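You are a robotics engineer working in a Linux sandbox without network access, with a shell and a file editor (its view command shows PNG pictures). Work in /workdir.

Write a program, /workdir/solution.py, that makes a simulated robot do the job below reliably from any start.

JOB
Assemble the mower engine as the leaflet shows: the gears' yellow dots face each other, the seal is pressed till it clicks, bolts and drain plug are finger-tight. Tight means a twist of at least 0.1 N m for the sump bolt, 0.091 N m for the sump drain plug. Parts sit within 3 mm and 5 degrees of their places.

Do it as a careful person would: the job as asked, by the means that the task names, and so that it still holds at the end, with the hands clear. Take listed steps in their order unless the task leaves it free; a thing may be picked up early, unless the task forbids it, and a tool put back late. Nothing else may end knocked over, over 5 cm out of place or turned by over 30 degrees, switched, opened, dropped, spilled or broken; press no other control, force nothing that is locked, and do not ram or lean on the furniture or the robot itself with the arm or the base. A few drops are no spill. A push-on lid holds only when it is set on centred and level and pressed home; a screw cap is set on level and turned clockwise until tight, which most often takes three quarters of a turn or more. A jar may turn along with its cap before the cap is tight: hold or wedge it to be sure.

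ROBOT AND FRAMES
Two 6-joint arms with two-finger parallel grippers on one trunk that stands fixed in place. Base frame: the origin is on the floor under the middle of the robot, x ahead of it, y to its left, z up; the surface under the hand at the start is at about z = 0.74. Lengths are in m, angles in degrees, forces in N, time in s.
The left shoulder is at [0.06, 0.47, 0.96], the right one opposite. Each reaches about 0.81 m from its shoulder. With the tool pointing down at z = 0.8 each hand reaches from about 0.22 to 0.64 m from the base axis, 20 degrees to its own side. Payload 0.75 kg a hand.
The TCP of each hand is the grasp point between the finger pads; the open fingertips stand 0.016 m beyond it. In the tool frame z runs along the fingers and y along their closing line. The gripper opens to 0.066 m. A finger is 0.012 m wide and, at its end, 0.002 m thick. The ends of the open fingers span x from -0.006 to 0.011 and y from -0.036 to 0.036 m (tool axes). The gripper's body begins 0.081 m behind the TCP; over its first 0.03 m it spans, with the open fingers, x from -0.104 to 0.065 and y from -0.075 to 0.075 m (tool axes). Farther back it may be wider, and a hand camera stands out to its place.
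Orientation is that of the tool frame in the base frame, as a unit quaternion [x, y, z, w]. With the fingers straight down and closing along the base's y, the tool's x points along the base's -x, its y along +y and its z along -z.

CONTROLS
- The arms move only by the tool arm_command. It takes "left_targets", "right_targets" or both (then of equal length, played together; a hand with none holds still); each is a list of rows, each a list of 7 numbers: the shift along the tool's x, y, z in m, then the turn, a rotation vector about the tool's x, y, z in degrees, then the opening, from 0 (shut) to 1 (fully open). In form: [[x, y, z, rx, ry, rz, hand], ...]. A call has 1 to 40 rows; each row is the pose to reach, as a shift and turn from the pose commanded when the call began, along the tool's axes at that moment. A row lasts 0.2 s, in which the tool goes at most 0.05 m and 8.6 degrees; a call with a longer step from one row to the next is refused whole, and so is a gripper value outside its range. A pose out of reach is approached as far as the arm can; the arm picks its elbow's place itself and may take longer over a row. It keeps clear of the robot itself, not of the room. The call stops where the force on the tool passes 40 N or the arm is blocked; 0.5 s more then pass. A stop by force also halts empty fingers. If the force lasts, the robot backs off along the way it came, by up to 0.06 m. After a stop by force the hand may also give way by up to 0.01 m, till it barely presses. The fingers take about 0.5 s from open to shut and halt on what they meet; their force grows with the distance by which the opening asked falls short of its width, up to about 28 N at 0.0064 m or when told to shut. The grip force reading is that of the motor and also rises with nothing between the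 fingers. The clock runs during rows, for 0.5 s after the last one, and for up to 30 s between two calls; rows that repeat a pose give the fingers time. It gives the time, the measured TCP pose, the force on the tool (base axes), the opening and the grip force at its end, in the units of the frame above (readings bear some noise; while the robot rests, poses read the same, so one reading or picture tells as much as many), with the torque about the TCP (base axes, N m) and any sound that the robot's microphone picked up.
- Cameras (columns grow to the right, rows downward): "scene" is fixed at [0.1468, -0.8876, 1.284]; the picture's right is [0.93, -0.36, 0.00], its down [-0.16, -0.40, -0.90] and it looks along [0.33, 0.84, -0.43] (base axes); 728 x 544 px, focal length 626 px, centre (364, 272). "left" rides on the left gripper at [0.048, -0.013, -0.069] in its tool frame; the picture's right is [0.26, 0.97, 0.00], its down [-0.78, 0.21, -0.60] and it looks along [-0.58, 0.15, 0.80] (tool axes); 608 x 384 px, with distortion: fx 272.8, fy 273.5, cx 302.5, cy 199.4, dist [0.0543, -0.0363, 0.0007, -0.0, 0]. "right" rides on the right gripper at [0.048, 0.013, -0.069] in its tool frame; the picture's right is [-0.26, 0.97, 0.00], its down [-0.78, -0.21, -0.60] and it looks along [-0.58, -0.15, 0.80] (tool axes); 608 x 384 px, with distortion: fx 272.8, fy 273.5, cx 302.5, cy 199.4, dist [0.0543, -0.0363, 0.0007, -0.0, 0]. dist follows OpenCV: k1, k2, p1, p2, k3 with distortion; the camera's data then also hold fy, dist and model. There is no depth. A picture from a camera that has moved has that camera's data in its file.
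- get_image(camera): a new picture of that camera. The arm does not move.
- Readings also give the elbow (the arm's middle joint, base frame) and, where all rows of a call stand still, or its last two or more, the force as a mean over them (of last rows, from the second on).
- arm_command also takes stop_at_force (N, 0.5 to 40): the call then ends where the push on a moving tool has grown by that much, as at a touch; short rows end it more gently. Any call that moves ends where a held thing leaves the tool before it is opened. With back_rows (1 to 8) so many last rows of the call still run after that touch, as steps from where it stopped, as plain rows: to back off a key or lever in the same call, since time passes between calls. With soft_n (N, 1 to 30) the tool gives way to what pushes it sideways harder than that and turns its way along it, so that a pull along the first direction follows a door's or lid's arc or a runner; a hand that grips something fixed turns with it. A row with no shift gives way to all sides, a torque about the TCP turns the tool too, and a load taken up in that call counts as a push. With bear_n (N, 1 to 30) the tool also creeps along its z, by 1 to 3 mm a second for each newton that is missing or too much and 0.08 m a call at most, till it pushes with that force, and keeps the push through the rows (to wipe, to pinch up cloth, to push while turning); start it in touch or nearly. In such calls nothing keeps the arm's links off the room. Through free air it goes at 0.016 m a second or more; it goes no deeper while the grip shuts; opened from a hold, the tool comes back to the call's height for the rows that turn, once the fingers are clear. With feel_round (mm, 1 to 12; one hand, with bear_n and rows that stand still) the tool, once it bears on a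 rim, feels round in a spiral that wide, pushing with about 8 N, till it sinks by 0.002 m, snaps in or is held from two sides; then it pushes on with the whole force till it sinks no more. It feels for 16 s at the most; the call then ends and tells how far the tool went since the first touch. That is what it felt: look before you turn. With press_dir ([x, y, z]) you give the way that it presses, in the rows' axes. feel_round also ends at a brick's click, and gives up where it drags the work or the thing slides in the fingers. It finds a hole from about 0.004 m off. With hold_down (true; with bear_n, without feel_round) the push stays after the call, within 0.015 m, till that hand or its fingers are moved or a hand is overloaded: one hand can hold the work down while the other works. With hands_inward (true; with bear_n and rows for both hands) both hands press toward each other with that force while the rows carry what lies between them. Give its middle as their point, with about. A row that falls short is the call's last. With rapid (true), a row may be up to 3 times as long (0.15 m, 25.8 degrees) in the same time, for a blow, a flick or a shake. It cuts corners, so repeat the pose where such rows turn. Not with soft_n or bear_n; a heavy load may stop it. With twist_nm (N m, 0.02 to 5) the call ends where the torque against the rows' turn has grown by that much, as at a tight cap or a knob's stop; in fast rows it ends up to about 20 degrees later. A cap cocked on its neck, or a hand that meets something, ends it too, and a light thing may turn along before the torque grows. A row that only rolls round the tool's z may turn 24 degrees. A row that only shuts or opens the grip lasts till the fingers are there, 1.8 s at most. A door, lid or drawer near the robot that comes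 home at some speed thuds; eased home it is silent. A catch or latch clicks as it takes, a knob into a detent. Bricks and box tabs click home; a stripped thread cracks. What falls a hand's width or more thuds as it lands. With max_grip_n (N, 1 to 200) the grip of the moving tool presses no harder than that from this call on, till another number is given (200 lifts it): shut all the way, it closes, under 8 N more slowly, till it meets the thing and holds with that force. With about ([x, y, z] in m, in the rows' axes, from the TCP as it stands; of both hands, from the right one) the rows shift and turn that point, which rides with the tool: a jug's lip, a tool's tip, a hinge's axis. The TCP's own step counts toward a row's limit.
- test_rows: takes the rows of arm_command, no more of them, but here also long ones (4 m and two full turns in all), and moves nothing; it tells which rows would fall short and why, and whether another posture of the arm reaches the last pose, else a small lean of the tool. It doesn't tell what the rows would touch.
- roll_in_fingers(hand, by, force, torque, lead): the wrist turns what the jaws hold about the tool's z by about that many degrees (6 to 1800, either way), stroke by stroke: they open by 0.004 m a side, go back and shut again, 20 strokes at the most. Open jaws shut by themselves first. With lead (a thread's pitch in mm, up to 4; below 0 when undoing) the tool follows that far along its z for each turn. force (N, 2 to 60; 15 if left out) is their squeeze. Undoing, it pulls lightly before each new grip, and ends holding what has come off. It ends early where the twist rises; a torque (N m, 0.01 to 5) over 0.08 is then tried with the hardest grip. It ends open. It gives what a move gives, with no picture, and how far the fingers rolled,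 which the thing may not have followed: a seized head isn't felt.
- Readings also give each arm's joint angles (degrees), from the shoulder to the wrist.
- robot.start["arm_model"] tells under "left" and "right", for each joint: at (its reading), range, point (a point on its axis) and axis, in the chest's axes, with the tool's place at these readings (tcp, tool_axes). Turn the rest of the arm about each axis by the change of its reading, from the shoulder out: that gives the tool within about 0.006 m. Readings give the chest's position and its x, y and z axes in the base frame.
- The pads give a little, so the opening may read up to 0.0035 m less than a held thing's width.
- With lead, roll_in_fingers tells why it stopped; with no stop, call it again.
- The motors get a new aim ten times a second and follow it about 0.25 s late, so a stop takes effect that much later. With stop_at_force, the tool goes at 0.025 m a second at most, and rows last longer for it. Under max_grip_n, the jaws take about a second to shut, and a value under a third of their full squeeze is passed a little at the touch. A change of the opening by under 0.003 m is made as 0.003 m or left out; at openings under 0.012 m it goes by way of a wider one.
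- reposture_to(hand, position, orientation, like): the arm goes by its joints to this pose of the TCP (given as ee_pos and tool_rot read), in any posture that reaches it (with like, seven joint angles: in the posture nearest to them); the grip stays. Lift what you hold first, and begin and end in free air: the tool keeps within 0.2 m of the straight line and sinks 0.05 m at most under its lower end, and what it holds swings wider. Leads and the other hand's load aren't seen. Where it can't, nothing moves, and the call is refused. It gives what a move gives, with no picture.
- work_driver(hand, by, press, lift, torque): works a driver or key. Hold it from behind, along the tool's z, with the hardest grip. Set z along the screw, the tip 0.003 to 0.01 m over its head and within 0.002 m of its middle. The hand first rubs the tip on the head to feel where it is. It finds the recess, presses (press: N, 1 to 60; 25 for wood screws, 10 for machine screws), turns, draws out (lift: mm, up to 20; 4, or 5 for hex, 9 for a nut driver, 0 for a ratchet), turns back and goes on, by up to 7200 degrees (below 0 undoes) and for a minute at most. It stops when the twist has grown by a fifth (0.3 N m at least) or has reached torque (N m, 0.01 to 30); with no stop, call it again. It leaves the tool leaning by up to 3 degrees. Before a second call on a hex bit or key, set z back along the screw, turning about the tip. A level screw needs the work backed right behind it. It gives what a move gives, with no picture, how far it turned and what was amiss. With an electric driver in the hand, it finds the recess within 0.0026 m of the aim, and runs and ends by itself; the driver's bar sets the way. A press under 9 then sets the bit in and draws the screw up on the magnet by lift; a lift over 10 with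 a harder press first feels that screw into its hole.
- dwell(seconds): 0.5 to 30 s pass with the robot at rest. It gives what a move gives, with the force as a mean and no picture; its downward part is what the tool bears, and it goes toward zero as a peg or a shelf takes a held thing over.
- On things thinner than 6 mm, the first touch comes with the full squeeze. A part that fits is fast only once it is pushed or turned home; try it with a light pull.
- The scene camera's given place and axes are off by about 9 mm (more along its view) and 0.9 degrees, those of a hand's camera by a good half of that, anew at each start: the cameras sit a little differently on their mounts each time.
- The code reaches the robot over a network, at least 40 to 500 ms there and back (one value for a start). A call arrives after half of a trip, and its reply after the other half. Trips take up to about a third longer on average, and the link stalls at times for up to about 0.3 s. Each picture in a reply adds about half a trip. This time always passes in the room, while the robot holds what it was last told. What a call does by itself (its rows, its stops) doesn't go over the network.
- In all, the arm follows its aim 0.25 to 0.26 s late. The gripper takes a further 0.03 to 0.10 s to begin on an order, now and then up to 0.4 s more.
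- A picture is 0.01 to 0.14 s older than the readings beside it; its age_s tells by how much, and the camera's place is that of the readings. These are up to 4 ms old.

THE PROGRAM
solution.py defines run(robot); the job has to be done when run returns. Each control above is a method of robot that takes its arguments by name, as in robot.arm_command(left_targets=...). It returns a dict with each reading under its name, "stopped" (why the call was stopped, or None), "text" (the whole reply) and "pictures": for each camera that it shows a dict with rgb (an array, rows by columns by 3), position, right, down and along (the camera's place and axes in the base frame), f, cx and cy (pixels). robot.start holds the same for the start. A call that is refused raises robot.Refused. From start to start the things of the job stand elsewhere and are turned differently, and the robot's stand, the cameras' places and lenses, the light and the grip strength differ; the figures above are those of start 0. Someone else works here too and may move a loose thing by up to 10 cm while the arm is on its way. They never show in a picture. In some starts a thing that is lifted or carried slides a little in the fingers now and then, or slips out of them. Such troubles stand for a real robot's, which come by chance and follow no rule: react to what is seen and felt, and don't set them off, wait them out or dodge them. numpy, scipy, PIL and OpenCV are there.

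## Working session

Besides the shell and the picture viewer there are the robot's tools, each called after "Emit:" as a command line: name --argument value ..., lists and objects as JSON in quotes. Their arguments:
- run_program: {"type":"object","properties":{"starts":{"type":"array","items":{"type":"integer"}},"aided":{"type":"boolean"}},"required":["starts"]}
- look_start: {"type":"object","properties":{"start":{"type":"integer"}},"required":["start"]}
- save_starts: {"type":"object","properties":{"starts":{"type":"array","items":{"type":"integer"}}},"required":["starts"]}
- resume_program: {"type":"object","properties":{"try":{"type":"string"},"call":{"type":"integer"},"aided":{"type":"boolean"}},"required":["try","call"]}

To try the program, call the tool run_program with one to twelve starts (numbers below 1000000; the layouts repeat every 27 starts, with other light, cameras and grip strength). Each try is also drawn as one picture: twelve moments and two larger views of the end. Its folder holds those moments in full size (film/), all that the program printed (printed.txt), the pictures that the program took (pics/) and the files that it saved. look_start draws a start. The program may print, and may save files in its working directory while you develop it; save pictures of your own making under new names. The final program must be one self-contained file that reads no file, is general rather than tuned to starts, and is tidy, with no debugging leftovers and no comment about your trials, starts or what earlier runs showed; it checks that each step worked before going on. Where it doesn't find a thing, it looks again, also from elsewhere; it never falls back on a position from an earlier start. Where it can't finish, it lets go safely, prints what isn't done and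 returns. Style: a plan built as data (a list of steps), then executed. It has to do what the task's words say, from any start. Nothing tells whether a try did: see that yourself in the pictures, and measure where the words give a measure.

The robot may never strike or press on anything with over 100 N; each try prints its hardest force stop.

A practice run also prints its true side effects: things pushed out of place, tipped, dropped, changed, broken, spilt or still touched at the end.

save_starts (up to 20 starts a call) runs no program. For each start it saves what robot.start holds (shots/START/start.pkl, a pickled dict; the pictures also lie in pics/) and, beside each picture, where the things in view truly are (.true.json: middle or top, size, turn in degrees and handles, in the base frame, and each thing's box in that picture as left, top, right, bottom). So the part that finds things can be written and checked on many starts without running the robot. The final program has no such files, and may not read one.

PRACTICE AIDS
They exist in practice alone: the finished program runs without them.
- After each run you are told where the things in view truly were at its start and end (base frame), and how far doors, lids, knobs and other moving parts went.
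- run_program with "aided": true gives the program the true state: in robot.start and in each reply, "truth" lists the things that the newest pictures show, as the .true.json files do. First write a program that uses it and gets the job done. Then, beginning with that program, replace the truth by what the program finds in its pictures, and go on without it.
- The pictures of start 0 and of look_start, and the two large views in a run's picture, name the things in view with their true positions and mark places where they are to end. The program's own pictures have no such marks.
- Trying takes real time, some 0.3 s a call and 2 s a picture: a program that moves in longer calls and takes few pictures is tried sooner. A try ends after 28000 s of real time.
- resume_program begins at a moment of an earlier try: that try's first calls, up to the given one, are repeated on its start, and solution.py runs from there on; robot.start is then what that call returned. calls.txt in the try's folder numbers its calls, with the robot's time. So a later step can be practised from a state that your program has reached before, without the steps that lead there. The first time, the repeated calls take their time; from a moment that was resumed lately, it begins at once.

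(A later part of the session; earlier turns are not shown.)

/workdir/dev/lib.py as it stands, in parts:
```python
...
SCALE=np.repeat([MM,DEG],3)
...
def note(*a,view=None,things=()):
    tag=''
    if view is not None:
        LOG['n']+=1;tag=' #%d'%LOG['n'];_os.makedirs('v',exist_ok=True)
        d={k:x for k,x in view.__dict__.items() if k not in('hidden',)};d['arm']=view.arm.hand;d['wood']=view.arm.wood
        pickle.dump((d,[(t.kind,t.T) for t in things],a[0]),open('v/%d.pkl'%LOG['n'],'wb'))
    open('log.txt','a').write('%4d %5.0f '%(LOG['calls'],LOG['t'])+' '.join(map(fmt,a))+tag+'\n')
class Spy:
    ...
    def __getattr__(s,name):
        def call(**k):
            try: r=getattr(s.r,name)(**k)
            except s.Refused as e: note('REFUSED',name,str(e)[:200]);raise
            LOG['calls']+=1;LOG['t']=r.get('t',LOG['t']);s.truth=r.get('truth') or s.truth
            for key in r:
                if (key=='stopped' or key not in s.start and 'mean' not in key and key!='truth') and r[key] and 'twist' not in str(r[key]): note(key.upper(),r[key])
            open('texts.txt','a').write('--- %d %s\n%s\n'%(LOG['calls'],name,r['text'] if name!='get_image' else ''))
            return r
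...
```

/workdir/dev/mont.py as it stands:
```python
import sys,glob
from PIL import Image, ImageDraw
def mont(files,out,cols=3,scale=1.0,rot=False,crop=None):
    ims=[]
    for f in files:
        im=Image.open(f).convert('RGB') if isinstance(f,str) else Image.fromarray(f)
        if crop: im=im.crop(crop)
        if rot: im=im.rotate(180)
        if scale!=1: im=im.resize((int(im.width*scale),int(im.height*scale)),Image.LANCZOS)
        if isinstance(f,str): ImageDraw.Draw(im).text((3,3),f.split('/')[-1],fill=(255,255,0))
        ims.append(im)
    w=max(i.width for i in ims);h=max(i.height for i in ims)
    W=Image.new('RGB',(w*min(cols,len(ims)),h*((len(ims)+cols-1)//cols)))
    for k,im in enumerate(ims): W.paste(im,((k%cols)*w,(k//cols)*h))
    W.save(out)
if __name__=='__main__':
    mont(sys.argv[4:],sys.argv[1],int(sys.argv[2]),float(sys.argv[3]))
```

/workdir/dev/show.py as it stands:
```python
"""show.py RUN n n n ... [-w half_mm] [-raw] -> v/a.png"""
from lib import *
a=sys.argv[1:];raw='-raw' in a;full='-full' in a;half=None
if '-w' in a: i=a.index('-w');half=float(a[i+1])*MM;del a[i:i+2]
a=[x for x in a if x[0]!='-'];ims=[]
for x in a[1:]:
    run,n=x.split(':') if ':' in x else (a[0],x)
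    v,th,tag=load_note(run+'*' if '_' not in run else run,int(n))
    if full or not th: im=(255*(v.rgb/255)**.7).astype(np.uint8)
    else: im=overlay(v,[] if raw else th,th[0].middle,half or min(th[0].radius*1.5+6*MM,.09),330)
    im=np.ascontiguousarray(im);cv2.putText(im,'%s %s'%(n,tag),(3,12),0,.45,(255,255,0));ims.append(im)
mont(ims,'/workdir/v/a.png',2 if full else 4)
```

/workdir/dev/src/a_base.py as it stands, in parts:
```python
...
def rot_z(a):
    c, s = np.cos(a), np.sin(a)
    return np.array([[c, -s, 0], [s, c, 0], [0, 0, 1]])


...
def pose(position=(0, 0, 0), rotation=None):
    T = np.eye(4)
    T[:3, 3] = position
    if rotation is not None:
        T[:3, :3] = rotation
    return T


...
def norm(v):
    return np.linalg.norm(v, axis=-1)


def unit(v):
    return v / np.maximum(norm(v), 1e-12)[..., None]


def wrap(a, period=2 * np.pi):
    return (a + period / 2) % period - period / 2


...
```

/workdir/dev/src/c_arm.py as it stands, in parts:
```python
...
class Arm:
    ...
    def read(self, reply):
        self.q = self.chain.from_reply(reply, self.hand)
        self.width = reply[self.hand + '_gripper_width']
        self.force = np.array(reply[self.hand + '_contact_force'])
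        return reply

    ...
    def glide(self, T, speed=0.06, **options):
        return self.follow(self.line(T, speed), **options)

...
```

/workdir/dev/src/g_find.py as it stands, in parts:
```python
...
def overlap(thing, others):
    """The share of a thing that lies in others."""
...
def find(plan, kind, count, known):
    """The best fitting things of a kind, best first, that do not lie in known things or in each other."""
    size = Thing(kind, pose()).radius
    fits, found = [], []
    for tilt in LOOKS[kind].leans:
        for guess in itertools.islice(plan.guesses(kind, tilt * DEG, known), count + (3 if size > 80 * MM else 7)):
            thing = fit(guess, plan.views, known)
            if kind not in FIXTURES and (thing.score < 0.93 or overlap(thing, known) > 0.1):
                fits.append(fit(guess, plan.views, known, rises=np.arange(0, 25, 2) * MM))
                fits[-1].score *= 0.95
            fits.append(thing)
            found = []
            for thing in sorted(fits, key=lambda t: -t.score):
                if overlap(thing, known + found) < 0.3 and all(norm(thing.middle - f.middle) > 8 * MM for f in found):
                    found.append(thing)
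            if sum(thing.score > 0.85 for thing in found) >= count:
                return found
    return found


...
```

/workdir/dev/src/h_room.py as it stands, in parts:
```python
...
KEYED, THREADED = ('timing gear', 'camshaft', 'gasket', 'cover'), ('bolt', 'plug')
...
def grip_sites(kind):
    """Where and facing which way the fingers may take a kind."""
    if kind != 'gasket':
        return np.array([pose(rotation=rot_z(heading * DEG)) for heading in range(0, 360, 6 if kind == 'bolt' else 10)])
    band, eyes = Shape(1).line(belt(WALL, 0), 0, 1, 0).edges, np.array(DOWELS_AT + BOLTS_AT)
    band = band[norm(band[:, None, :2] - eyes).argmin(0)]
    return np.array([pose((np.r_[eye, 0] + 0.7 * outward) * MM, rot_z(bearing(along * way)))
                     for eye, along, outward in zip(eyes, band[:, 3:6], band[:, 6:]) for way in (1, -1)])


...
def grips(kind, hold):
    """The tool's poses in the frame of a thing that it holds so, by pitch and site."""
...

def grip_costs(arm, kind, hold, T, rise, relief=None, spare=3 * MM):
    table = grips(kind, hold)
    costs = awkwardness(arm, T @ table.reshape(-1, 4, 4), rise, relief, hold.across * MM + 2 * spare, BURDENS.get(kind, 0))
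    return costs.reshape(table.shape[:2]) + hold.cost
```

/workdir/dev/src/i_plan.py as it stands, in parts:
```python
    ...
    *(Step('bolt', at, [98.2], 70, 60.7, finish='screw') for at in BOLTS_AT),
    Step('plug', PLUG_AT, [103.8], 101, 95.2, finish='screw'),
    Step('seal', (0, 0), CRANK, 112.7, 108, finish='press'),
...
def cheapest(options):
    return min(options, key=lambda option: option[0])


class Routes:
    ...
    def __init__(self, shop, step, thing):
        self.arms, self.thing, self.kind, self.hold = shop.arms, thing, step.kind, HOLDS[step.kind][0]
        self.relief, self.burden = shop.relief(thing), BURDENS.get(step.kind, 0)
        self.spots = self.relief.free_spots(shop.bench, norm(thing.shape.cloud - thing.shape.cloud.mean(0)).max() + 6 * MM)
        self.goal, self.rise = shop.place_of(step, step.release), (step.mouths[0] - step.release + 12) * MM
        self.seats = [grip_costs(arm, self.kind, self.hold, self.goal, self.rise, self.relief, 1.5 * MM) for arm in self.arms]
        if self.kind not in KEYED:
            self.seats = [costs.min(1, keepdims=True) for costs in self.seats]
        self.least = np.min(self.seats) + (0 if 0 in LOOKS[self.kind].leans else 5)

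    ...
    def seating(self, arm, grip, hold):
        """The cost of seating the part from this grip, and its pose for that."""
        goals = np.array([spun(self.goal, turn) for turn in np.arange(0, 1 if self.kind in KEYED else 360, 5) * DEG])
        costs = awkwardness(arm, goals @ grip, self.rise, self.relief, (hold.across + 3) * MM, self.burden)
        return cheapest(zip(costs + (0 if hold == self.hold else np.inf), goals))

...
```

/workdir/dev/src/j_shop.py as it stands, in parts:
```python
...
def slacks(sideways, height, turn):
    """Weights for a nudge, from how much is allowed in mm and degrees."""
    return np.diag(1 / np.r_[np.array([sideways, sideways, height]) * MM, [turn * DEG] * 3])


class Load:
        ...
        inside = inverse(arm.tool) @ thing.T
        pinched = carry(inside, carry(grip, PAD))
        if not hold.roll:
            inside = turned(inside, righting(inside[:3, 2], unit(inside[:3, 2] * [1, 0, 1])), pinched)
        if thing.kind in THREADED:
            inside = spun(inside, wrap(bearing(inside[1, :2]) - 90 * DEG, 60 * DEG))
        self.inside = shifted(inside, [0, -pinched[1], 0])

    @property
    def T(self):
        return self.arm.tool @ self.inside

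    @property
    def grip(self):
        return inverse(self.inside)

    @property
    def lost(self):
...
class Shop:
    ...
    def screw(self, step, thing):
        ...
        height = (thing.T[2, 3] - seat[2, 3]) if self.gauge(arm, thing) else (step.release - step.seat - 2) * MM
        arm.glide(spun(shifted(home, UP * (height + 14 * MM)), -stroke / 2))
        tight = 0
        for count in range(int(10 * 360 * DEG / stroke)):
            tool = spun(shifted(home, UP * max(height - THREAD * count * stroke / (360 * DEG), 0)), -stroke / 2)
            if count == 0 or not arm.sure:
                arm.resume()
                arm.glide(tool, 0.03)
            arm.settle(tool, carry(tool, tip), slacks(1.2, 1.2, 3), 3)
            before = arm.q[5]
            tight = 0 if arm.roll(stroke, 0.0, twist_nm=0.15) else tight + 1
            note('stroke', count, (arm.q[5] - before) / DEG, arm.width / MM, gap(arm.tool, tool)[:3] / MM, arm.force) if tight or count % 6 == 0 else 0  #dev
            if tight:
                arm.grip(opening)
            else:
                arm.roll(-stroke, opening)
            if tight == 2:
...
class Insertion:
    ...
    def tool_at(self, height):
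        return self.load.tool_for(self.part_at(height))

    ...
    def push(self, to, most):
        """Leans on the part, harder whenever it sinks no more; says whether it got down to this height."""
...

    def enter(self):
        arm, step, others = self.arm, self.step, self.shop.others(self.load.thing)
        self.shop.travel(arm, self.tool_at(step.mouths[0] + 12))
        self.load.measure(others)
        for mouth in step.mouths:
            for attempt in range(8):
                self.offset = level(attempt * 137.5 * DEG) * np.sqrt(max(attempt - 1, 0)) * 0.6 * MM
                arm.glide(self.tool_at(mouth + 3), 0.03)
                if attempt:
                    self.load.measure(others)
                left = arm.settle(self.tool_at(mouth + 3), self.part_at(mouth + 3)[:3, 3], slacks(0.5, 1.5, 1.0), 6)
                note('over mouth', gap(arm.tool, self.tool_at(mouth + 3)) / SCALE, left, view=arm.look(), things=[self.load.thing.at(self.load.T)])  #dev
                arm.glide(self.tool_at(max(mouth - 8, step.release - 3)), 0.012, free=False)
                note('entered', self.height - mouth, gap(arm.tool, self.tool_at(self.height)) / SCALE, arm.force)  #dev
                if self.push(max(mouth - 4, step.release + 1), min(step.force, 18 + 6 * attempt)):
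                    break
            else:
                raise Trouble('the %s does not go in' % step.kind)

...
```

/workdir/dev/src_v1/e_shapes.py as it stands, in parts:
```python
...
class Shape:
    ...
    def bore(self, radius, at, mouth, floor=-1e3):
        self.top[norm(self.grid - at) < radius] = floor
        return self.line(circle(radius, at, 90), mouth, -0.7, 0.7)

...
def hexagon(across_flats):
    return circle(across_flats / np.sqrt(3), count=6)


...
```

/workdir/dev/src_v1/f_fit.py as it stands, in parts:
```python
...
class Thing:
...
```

```bash
cd /workdir/dev; python - <<'X'
s=open('lib.py').read()
s=s.replace("and 'twist' not in str(r[key]): note","and 'torque grew' not in str(r[key]) and 'allow a turn' not in key and 'stopped in' not in key: note")
open('lib.py','w').write(s)
X
cat > lg.sh <<'X'
#!/bin/bash
# lg.sh RUN [from-step [to-step]] [grep -v pattern]
awk -v a=${2:-0} -v b=${3:-99} '/=====/{s=($4=="end")?99:$4} s>=a&&s<=b' /workdir/runs/$1*/log.txt | grep -v "JOINTS ALLOW\|torque grew" | grep -v "${4:-zzzz}" | sed 's/-0\.0\([] ]\)/0\1/g; s/ 0\.0\([] ]\)/ 0\1/g; s/\[0\.0 /[0 /; s/^ *//; s/^\([0-9]*\) *[0-9]* /\1 /' | cut -c1-${W:-140}
X
chmod +x lg.sh; ./lg.sh 035 12 13 "recognise\|at grip"; ./lg.sh 035 14 14 | head -12; python show.py 035_start4 48 49 50 51 52 53 54 55 -w 25
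```

```text
519 ===== 12 bolt
519 pick bolt right 8.52 H(39.7,0,0) 2.78
532 shut 13.50 33.20 [0.1 0 -0.9 29.6 -0.3 -5.1]
534 slid? 0.82 0.95 [-2.7 0 -0.5 0 -2.8 0]
534 measure bolt [-2.7 0 -0.5 0 -2.8 0] 0.95 13.50 #21
536 measure bolt [0 -0.1 1.0 -0.2 1.2 0] 0.99 13.50 #22
538 down [0.2 0.5 1.0 0.1 0 0.0]
542 pick bolt right 5.72 H(39.7,0,0) 32.37
548 shut 11.70 33.20 [0.6 0 -0.7 13.8 0 11.6]
550 measure bolt [0.9 -0.6 -1.4 0.3 1.9 -0.2] 1.12 11.70 #26
552 slid? 0.81 0.97 [0.6 -0.3 2.0 0.6 -1.2 0]
552 measure bolt [0.6 -0.3 2.0 0.6 -1.2 0] 0.97 11.70 #27
558 over mouth [0.4 0.3 0 -0.1 0.3 -0.1] 0.64 #28
559 entered -8.72 [0.2 0.6 0 0.3 -0.2 0] [-0.3 -0.5 2.6]
561 seated -2.09 [0.3 0.1 0 -0.1 0.1 -0.2] [-0.2 -1.3 4.7] #29
565 gauge bolt [0.3 0.1 6.6 0 -0.1 0.1] 1.13 #30
565 stand right 0.12 0.00
567 gauge bolt [0 0.5 7.0 0 0 22.6] 1.11 #31
570 stroke 0 119.47 13.50 [0 -0.4 -1.2] [7.2 7.7 -0.6]
592 stroke 6 119.67 11.70 [1.7 -0.7 0.3] [-1.1 -0.9 0.9]
622 stroke 12 119.59 11.70 [0.9 -0.3 0.1] [1.0 1.0 -0.6]
646 stroke 18 119.42 12.00 [0.4 -0.2 -0.4] [2.2 2.3 2.2]
651 stroke 19 37.90 11.70 [2.2 3.8 0.6] [0.4 -0.7 5.4]
656 stroke 20 36.01 12.00 [0.3 -1.6 -0.1] [5.4 6.2 4.9]
660 gauge bolt [-0.4 0.1 0.2 -0.1 0.1 11.5] 0.97 #32
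660 ===== 13 bolt
660 pick bolt left 11.00 H(22,0,0) 5.73
674 shut 5.50 33.10 [-0.8 0 2.0 -23.9 0 -2.5]
676 measure bolt [0.6 0.2 0.4 -0.1 -0.3 0] 1.10 5.50 #35
679 measure bolt [-0.2 0 0.4 0 -0.7 0] 1.03 5.50 #36
681 down [0.1 -0.1 0.6 0.1 0 0.1]
685 pick bolt left 5.63 H(39.7,0,0) 43.59
693 shut 13.50 32.90 [-0.3 0 0.3 15.4 0.1 -18.4]
695 slid? 0.77 1.11 [5.6 0.9 9.4 -0.8 9.6 0.4]
695 measure bolt [5.6 0.9 9.4 -0.8 9.6 0.4] 1.11 12.00 #40
697 measure bolt [1.0 0 0.6 0.1 1.5 -0.1] 1.31 12.00 #41
705 over mouth [0.7 -1.5 1.9 0.2 0.2 0.2] 2.95 #42
706 entered -3.71 [0 0.5 0.1 0.6 0.1 0] [-3.0 8.7 3.2]
708 measure bolt [0.4 0 0.2 0.1 0.7 -0.1] 1.22 11.70 #43
715 over mouth [-0.6 -1.1 1.8 0.1 0.4 -0.6] 3.36 #44
716 entered -4.21 [-0.7 1.9 0.1 0.7 0.3 0.1] [0.8 -2.5 5.6]
718 seated 23.17 [-4.9 5.9 0.7 3.0 1.5 0.1] [1.6 -3.7 18.3] #45
722 gauge bolt [-0.1 -0.3 5.5 -0.2 -0.1 19.8] 1.14 #46
722 stand right 0.09 0.00
725 gauge bolt [0.6 0.2 6.0 -0.1 0.1 40.2] 1.05 #47
730 stroke 0 119.72 11.70 [0.4 -0.6 -0.2] [1.3 1.4 -2.9]
750 stroke 6 119.57 11.70 [0.3 -0.4 0.1] [-2.3 -2.4 5.6]
769 stroke 12 119.01 11.70 [0.2 -0.4 -0.3] [-0.1 -0.8 -0.3]
789 stroke 18 38.61 12.00 [1.1 0.5 -0.3] [-1.4 -1.0 2.4]
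794 stroke 19 38.93 12.00 [1.0 0.6 -0.1] [0.5 -1.0 0.5]
798 gauge bolt [0 -0.8 1.4 0.2 -0.1 9.6] 0.97 #48
798 ===== 14 plug
798 pick plug right 0.38 H(11.2,0,0) 10.00
800 recognise plug [0.1 0 0.1 0 0.0 -1.1] 1.25 #49
806 at grip [-1.0 -0.7 -1.5 -0.1 0.4 0.1] 2.49
807 recognise plug [-0.2 -0.1 0 0 0.0 -0.5] 1.12 #50
808 shut 16.90 33.30 [2.0 0 1.4 5.4 0.6 29.5]
810 slid? 0.81 0.65 [-5.5 0 -3.2 0.1 -33.1 0.2]
810 measure plug [0.2 -0.2 -0.3 0.1 1.1 -0.1] 0.81 16.90 #51
812 measure plug [0 0 -0.1 0 0.2 0] 0.93 16.90 #52
814 over mouth [-0.3 -0.5 0.3 0.2 0 0.1] 0.96 #53
815 entered 0.02 [-0.1 -1.0 0 0.2 0 0] [-3.8 -6.8 13.9]
817 measure plug [1.1 -0.1 0 0.1 0.9 0] 0.93 16.90 #54
```

View /workdir/v/a.png

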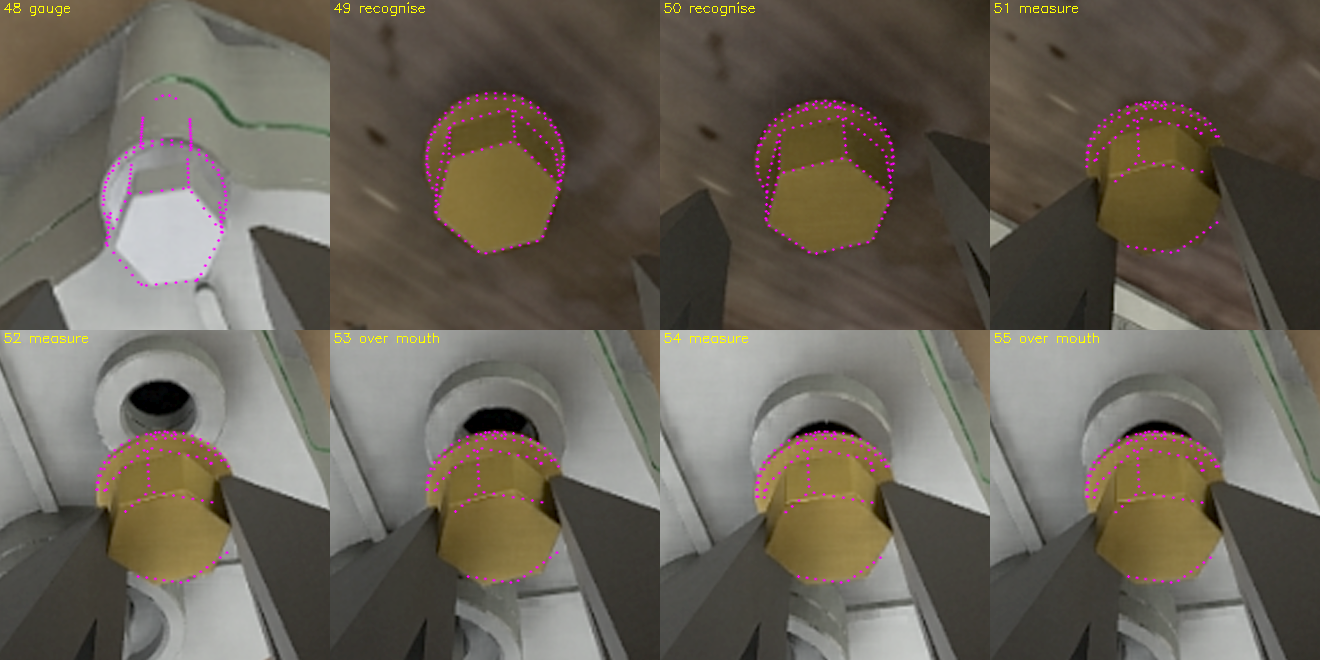

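```bash
cd /workdir/dev; python show.py 035_start4 21 22 26 27 38 39 40 41 42 43 44 45 -w 38
```

```text
(no output)
```

View /workdir/v/a.png

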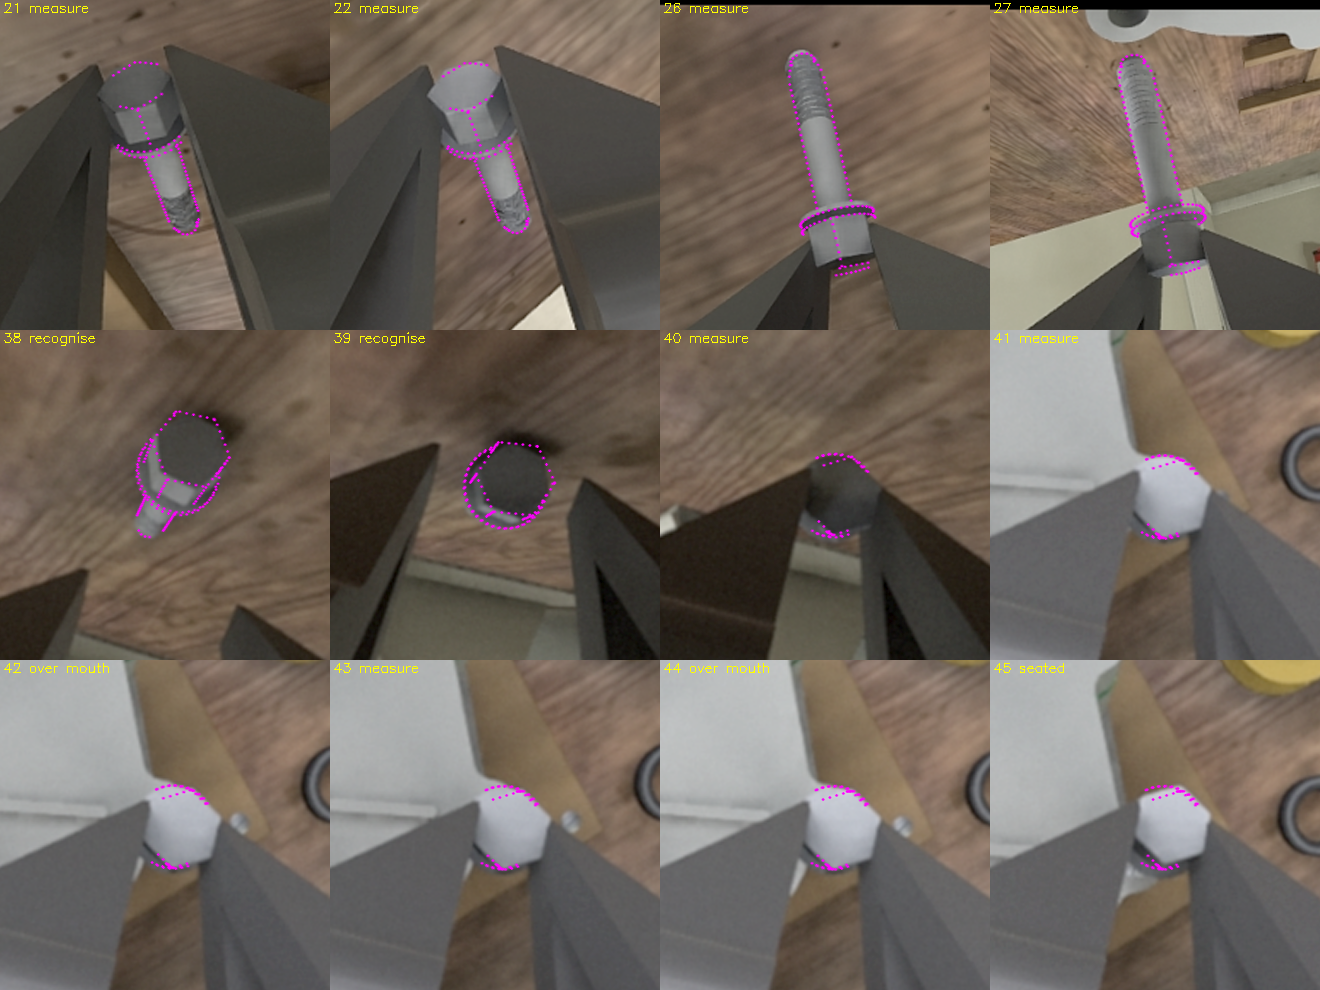

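```bash
cd /workdir/dev
cat > ed.py <<'X'
def sub(f,a,b,n=1):
    f='/workdir/dev/src/'+f if '/' not in f else f
    s=open(f).read();assert s.count(a)>=1,(f,a);open(f,'w').write(s.replace(a,b,n))
X
python - <<'X'
from ed import sub
sub('h_room.py','''    if kind != 'gasket':
        return np.array([pose(rotation=rot_z(heading * DEG)) for heading in range(0, 360, 6 if kind == 'bolt' else 10)])
''','''    if kind != 'gasket':
        return np.array([pose(rotation=rot_z(heading * DEG)) for heading in range(0, 360, 6 if kind in THREADED else 10)])
''')
sub('h_room.py','''    return costs.reshape(table.shape[:2]) + hold.cost
''','''    return costs.reshape(table.shape[:2]) + hold.cost + drawbacks(kind, hold, table)
''')
sub('h_room.py','''def grip_costs(''','''def drawbacks(kind, hold, grips):
    """The cost of grips that take a hexagon by its corners, or hide a bolt's shank behind its head."""
    if kind not in THREADED or hold.cost:
        return 0.0
    off_flats = wrap(np.arctan2(grips[..., 1, 0], grips[..., 0, 0]), 60 * DEG) / (30 * DEG)
    end_on = np.abs(grips[..., 2, :3] @ unit(np.array([44, 0, -82]))) > np.cos(27 * DEG)
    return 2.0 * off_flats ** 2 if kind == 'plug' else 0.5 * off_flats ** 2 + 5.0 * end_on


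def grip_costs(''')
sub('i_plan.py',"[103.8], 101, 95.2","[103.8], 104.3, 95.2")
sub('i_plan.py','''        return cheapest(zip(costs + (0 if hold == self.hold else np.inf), goals))''','''        return cheapest(zip(costs + (drawbacks(self.kind, hold, grip) if hold == self.hold else np.inf), goals))''')
sub('i_plan.py','''        self.seats = [grip_costs(arm, self.kind, self.hold, self.goal, self.rise, self.relief, 1.5 * MM) for arm in self.arms]
        if self.kind not in KEYED:
''','''        self.seats = [grip_costs(arm, self.kind, self.hold, self.goal, self.rise, self.relief, 1.5 * MM) for arm in self.arms]
        if self.kind not in KEYED:
''')
sub('j_shop.py','''                arm.glide(self.tool_at(max(mouth - 8, step.release - 3)), 0.012, free=False)
                note('entered', self.height - mouth, gap(arm.tool, self.tool_at(self.height)) / SCALE, arm.force)  #dev
                if self.push(max(mouth - 4, step.release + 1), min(step.force, 18 + 6 * attempt)):
                    break
''','''                if self.sink(mouth - 4, min(step.force, 18 + 6 * attempt)) and self.sink(mouth - 12, step.force) and self.caught():
                    break
''')
sub('j_shop.py','''    def enter(self):''','''    def sink(self, to, force):
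        to = max(to, self.step.release + 1)
        if self.height > to:
            self.arm.glide(self.tool_at(to - 4), 0.012, free=False)
            note('sunk', self.height - to, gap(self.arm.tool, self.tool_at(self.height)) / SCALE, self.arm.force)  #dev
        return self.push(to, force)

    def caught(self):
        """A part that is let go at the mouth of its thread has to withstand a light pull."""
        if self.step.release < self.step.mouths[-1]:
            return True
        before = self.height
        self.arm.glide(self.tool_at(before + 5), 0.02, free=False)
        note('pulled', self.height - before, self.arm.force)  #dev
        return self.height < before + 2.5

    def enter(self):''')
sub('j_shop.py',"slacks(1.2, 1.2, 3), 3)","slacks(1.6, 1.5, 4), 3)")
sub('g_find.py','''                if overlap(thing, known + found) < 0.3 and all(norm(thing.middle - f.middle) > 8 * MM for f in found):
''','''                if overlap(thing, known + found) < 0.3 and not any(other.surrounds(thing.middle) for other in known + found):
''')
sub('f_fit.py','''    @property
    def middle(self):''','''    def surrounds(self, point):
        """Whether a point lies in the middle of a small thing, be it in its bore."""
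        half = np.maximum((self.shape.high - self.shape.low) * [0.35, 0.35, 0.5], [7 * MM, 7 * MM, 0])
        return self.radius < 70 * MM and (np.abs((point - self.middle) @ self.T[:3, :3]) < half).all()

    @property
    def middle(self):''')
X
python - <<'X'
from lib import *
print([(k,round(Thing(k,pose()).radius/MM)) for k in SHAPES])
print(hexagon(16).round(1))
X
./sol.sh "drive(robot,'035_start4/s14',range(14,17))"
```

```text
[('leaflet', 264), ('rack', 134), ('gasket stand', 92), ('washer stand', 22), ('crankcase', 178), ('gasket', 116), ('cover', 118), ('camshaft', 67), ('governor gear', 33), ('timing gear', 28), ('sleeve', 12), ('washer', 25), ('bearing', 32), ('dowel', 12), ('seal', 25), ('pulley', 40), ('plug', 17), ('bolt', 27)]
[[ 9.2  0. ]
 [ 4.6  8. ]
 [-4.6  8. ]
 [-9.2  0. ]
 [-4.6 -8. ]
 [ 4.6 -8. ]]
```

```bash
cd /workdir; cat solution.py; wc -l dev/src/*.py; ls runs | tail -5
```

```text
import sys; sys.path.insert(0,'/workdir/dev')
import os; os.environ['OMP_NUM_THREADS']=os.environ['OPENBLAS_NUM_THREADS']='1'
from lib import *
def run(robot):
    drive(robot,'035_start4/s14',range(14,17))
   206 dev/src/a_base.py
   191 dev/src/b_camera.py
   248 dev/src/c_arm.py
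    16 dev/src/d_survey.py
   257 dev/src/e_shapes.py
   180 dev/src/f_fit.py
   245 dev/src/g_find.py
   140 dev/src/h_room.py
    99 dev/src/i_plan.py
   501 dev/src/j_shop.py
  2083 total
031_start7
032_start4
033_start4
034_start4
035_start4
```

Emit:
resume_program --try "035_start4" --call 798 --aided true

```text
start 4: the program ran to its end; ended at 2187 s after 554 calls; force stops 0; side effects: en seal on the floor; en gasket broken; picture: runs/036_start4/film.png
truly, at the start (base frame, m): timing gear middle [0.26, -0.108, 0.747], turned 165.0 degrees; camshaft middle [0.522, -0.57, 0.778], turned 16.0 degrees; governor gear middle [0.314, -0.467, 0.749], turned 124.0 degrees; governor sleeve middle [0.291, -0.554, 0.749], turned 112.0 degrees; thrust washer middle [0.389, -0.548, 0.741], turned 93.0 degrees; ball bearing middle [0.345, -0.343, 0.746], turned -87.0 degrees; dowel pin middle [0.264, -0.176, 0.75], turned 145.0 degrees; dowel pin middle [0.262, -0.252, 0.75], turned 12.0 degrees; sump gasket middle [0.339, 0.195, 0.755], turned -99.0 degrees; sump cover middle [0.558, 0.199, 0.76], turned -98.0 degrees; drive pulley middle [0.38, -0.256, 0.751], turned 173.0 degrees; oil seal middle [0.302, -0.233, 0.744], turned 6.0 degrees; sump drain plug middle [0.54, -0.153, 0.75], turned -6.0 degrees; sump bolt middle [0.46, 0.04, 0.746], turned 87.0 degrees; sump bolt middle [0.415, -0.332, 0.746], turned 117.0 degrees; sump bolt middle [0.594, -0.446, 0.747], turned -59.0 degrees
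truly, at the end (base frame, m): sump gasket middle [0.397, -0.085, 0.813], turned -90.0 degrees; sump cover middle [0.397, -0.085, 0.834], turned -90.0 degrees; drive pulley middle [0.38, -0.256, 0.751], turned 173.0 degrees; oil seal middle [0.137, -1.171, 0.004], turned -118.0 degrees; sump drain plug middle [0.349, -0.085, 0.846], turned 53.0 degrees; sump bolt middle [0.339, -0.145, 0.825], turned 44.0 degrees; sump bolt middle [0.348, -0.028, 0.825], turned 155.0 degrees; sump bolt middle [0.457, -0.157, 0.825], turned 160.0 degrees; sump bolt middle [0.447, -0.037, 0.825], turned 103.0 degrees; washer rest middle [0.385, -0.485, 0.746], turned -90.0 degrees; bolt rack middle [0.477, -0.375, 0.756], turned -90.0 degrees; gasket rest middle [0.339, 0.19, 0.747], turned -99.0 degrees
Trouble: the plug does not go in.
Trouble: the seal is not in the fingers.
Trouble: the seal is not to be seen.
Trouble: the seal is not to be seen.
Trouble: the seal is not to be seen.
Trouble: the seal is not to be seen.
failed 15 seal the seal could not be fitted
```

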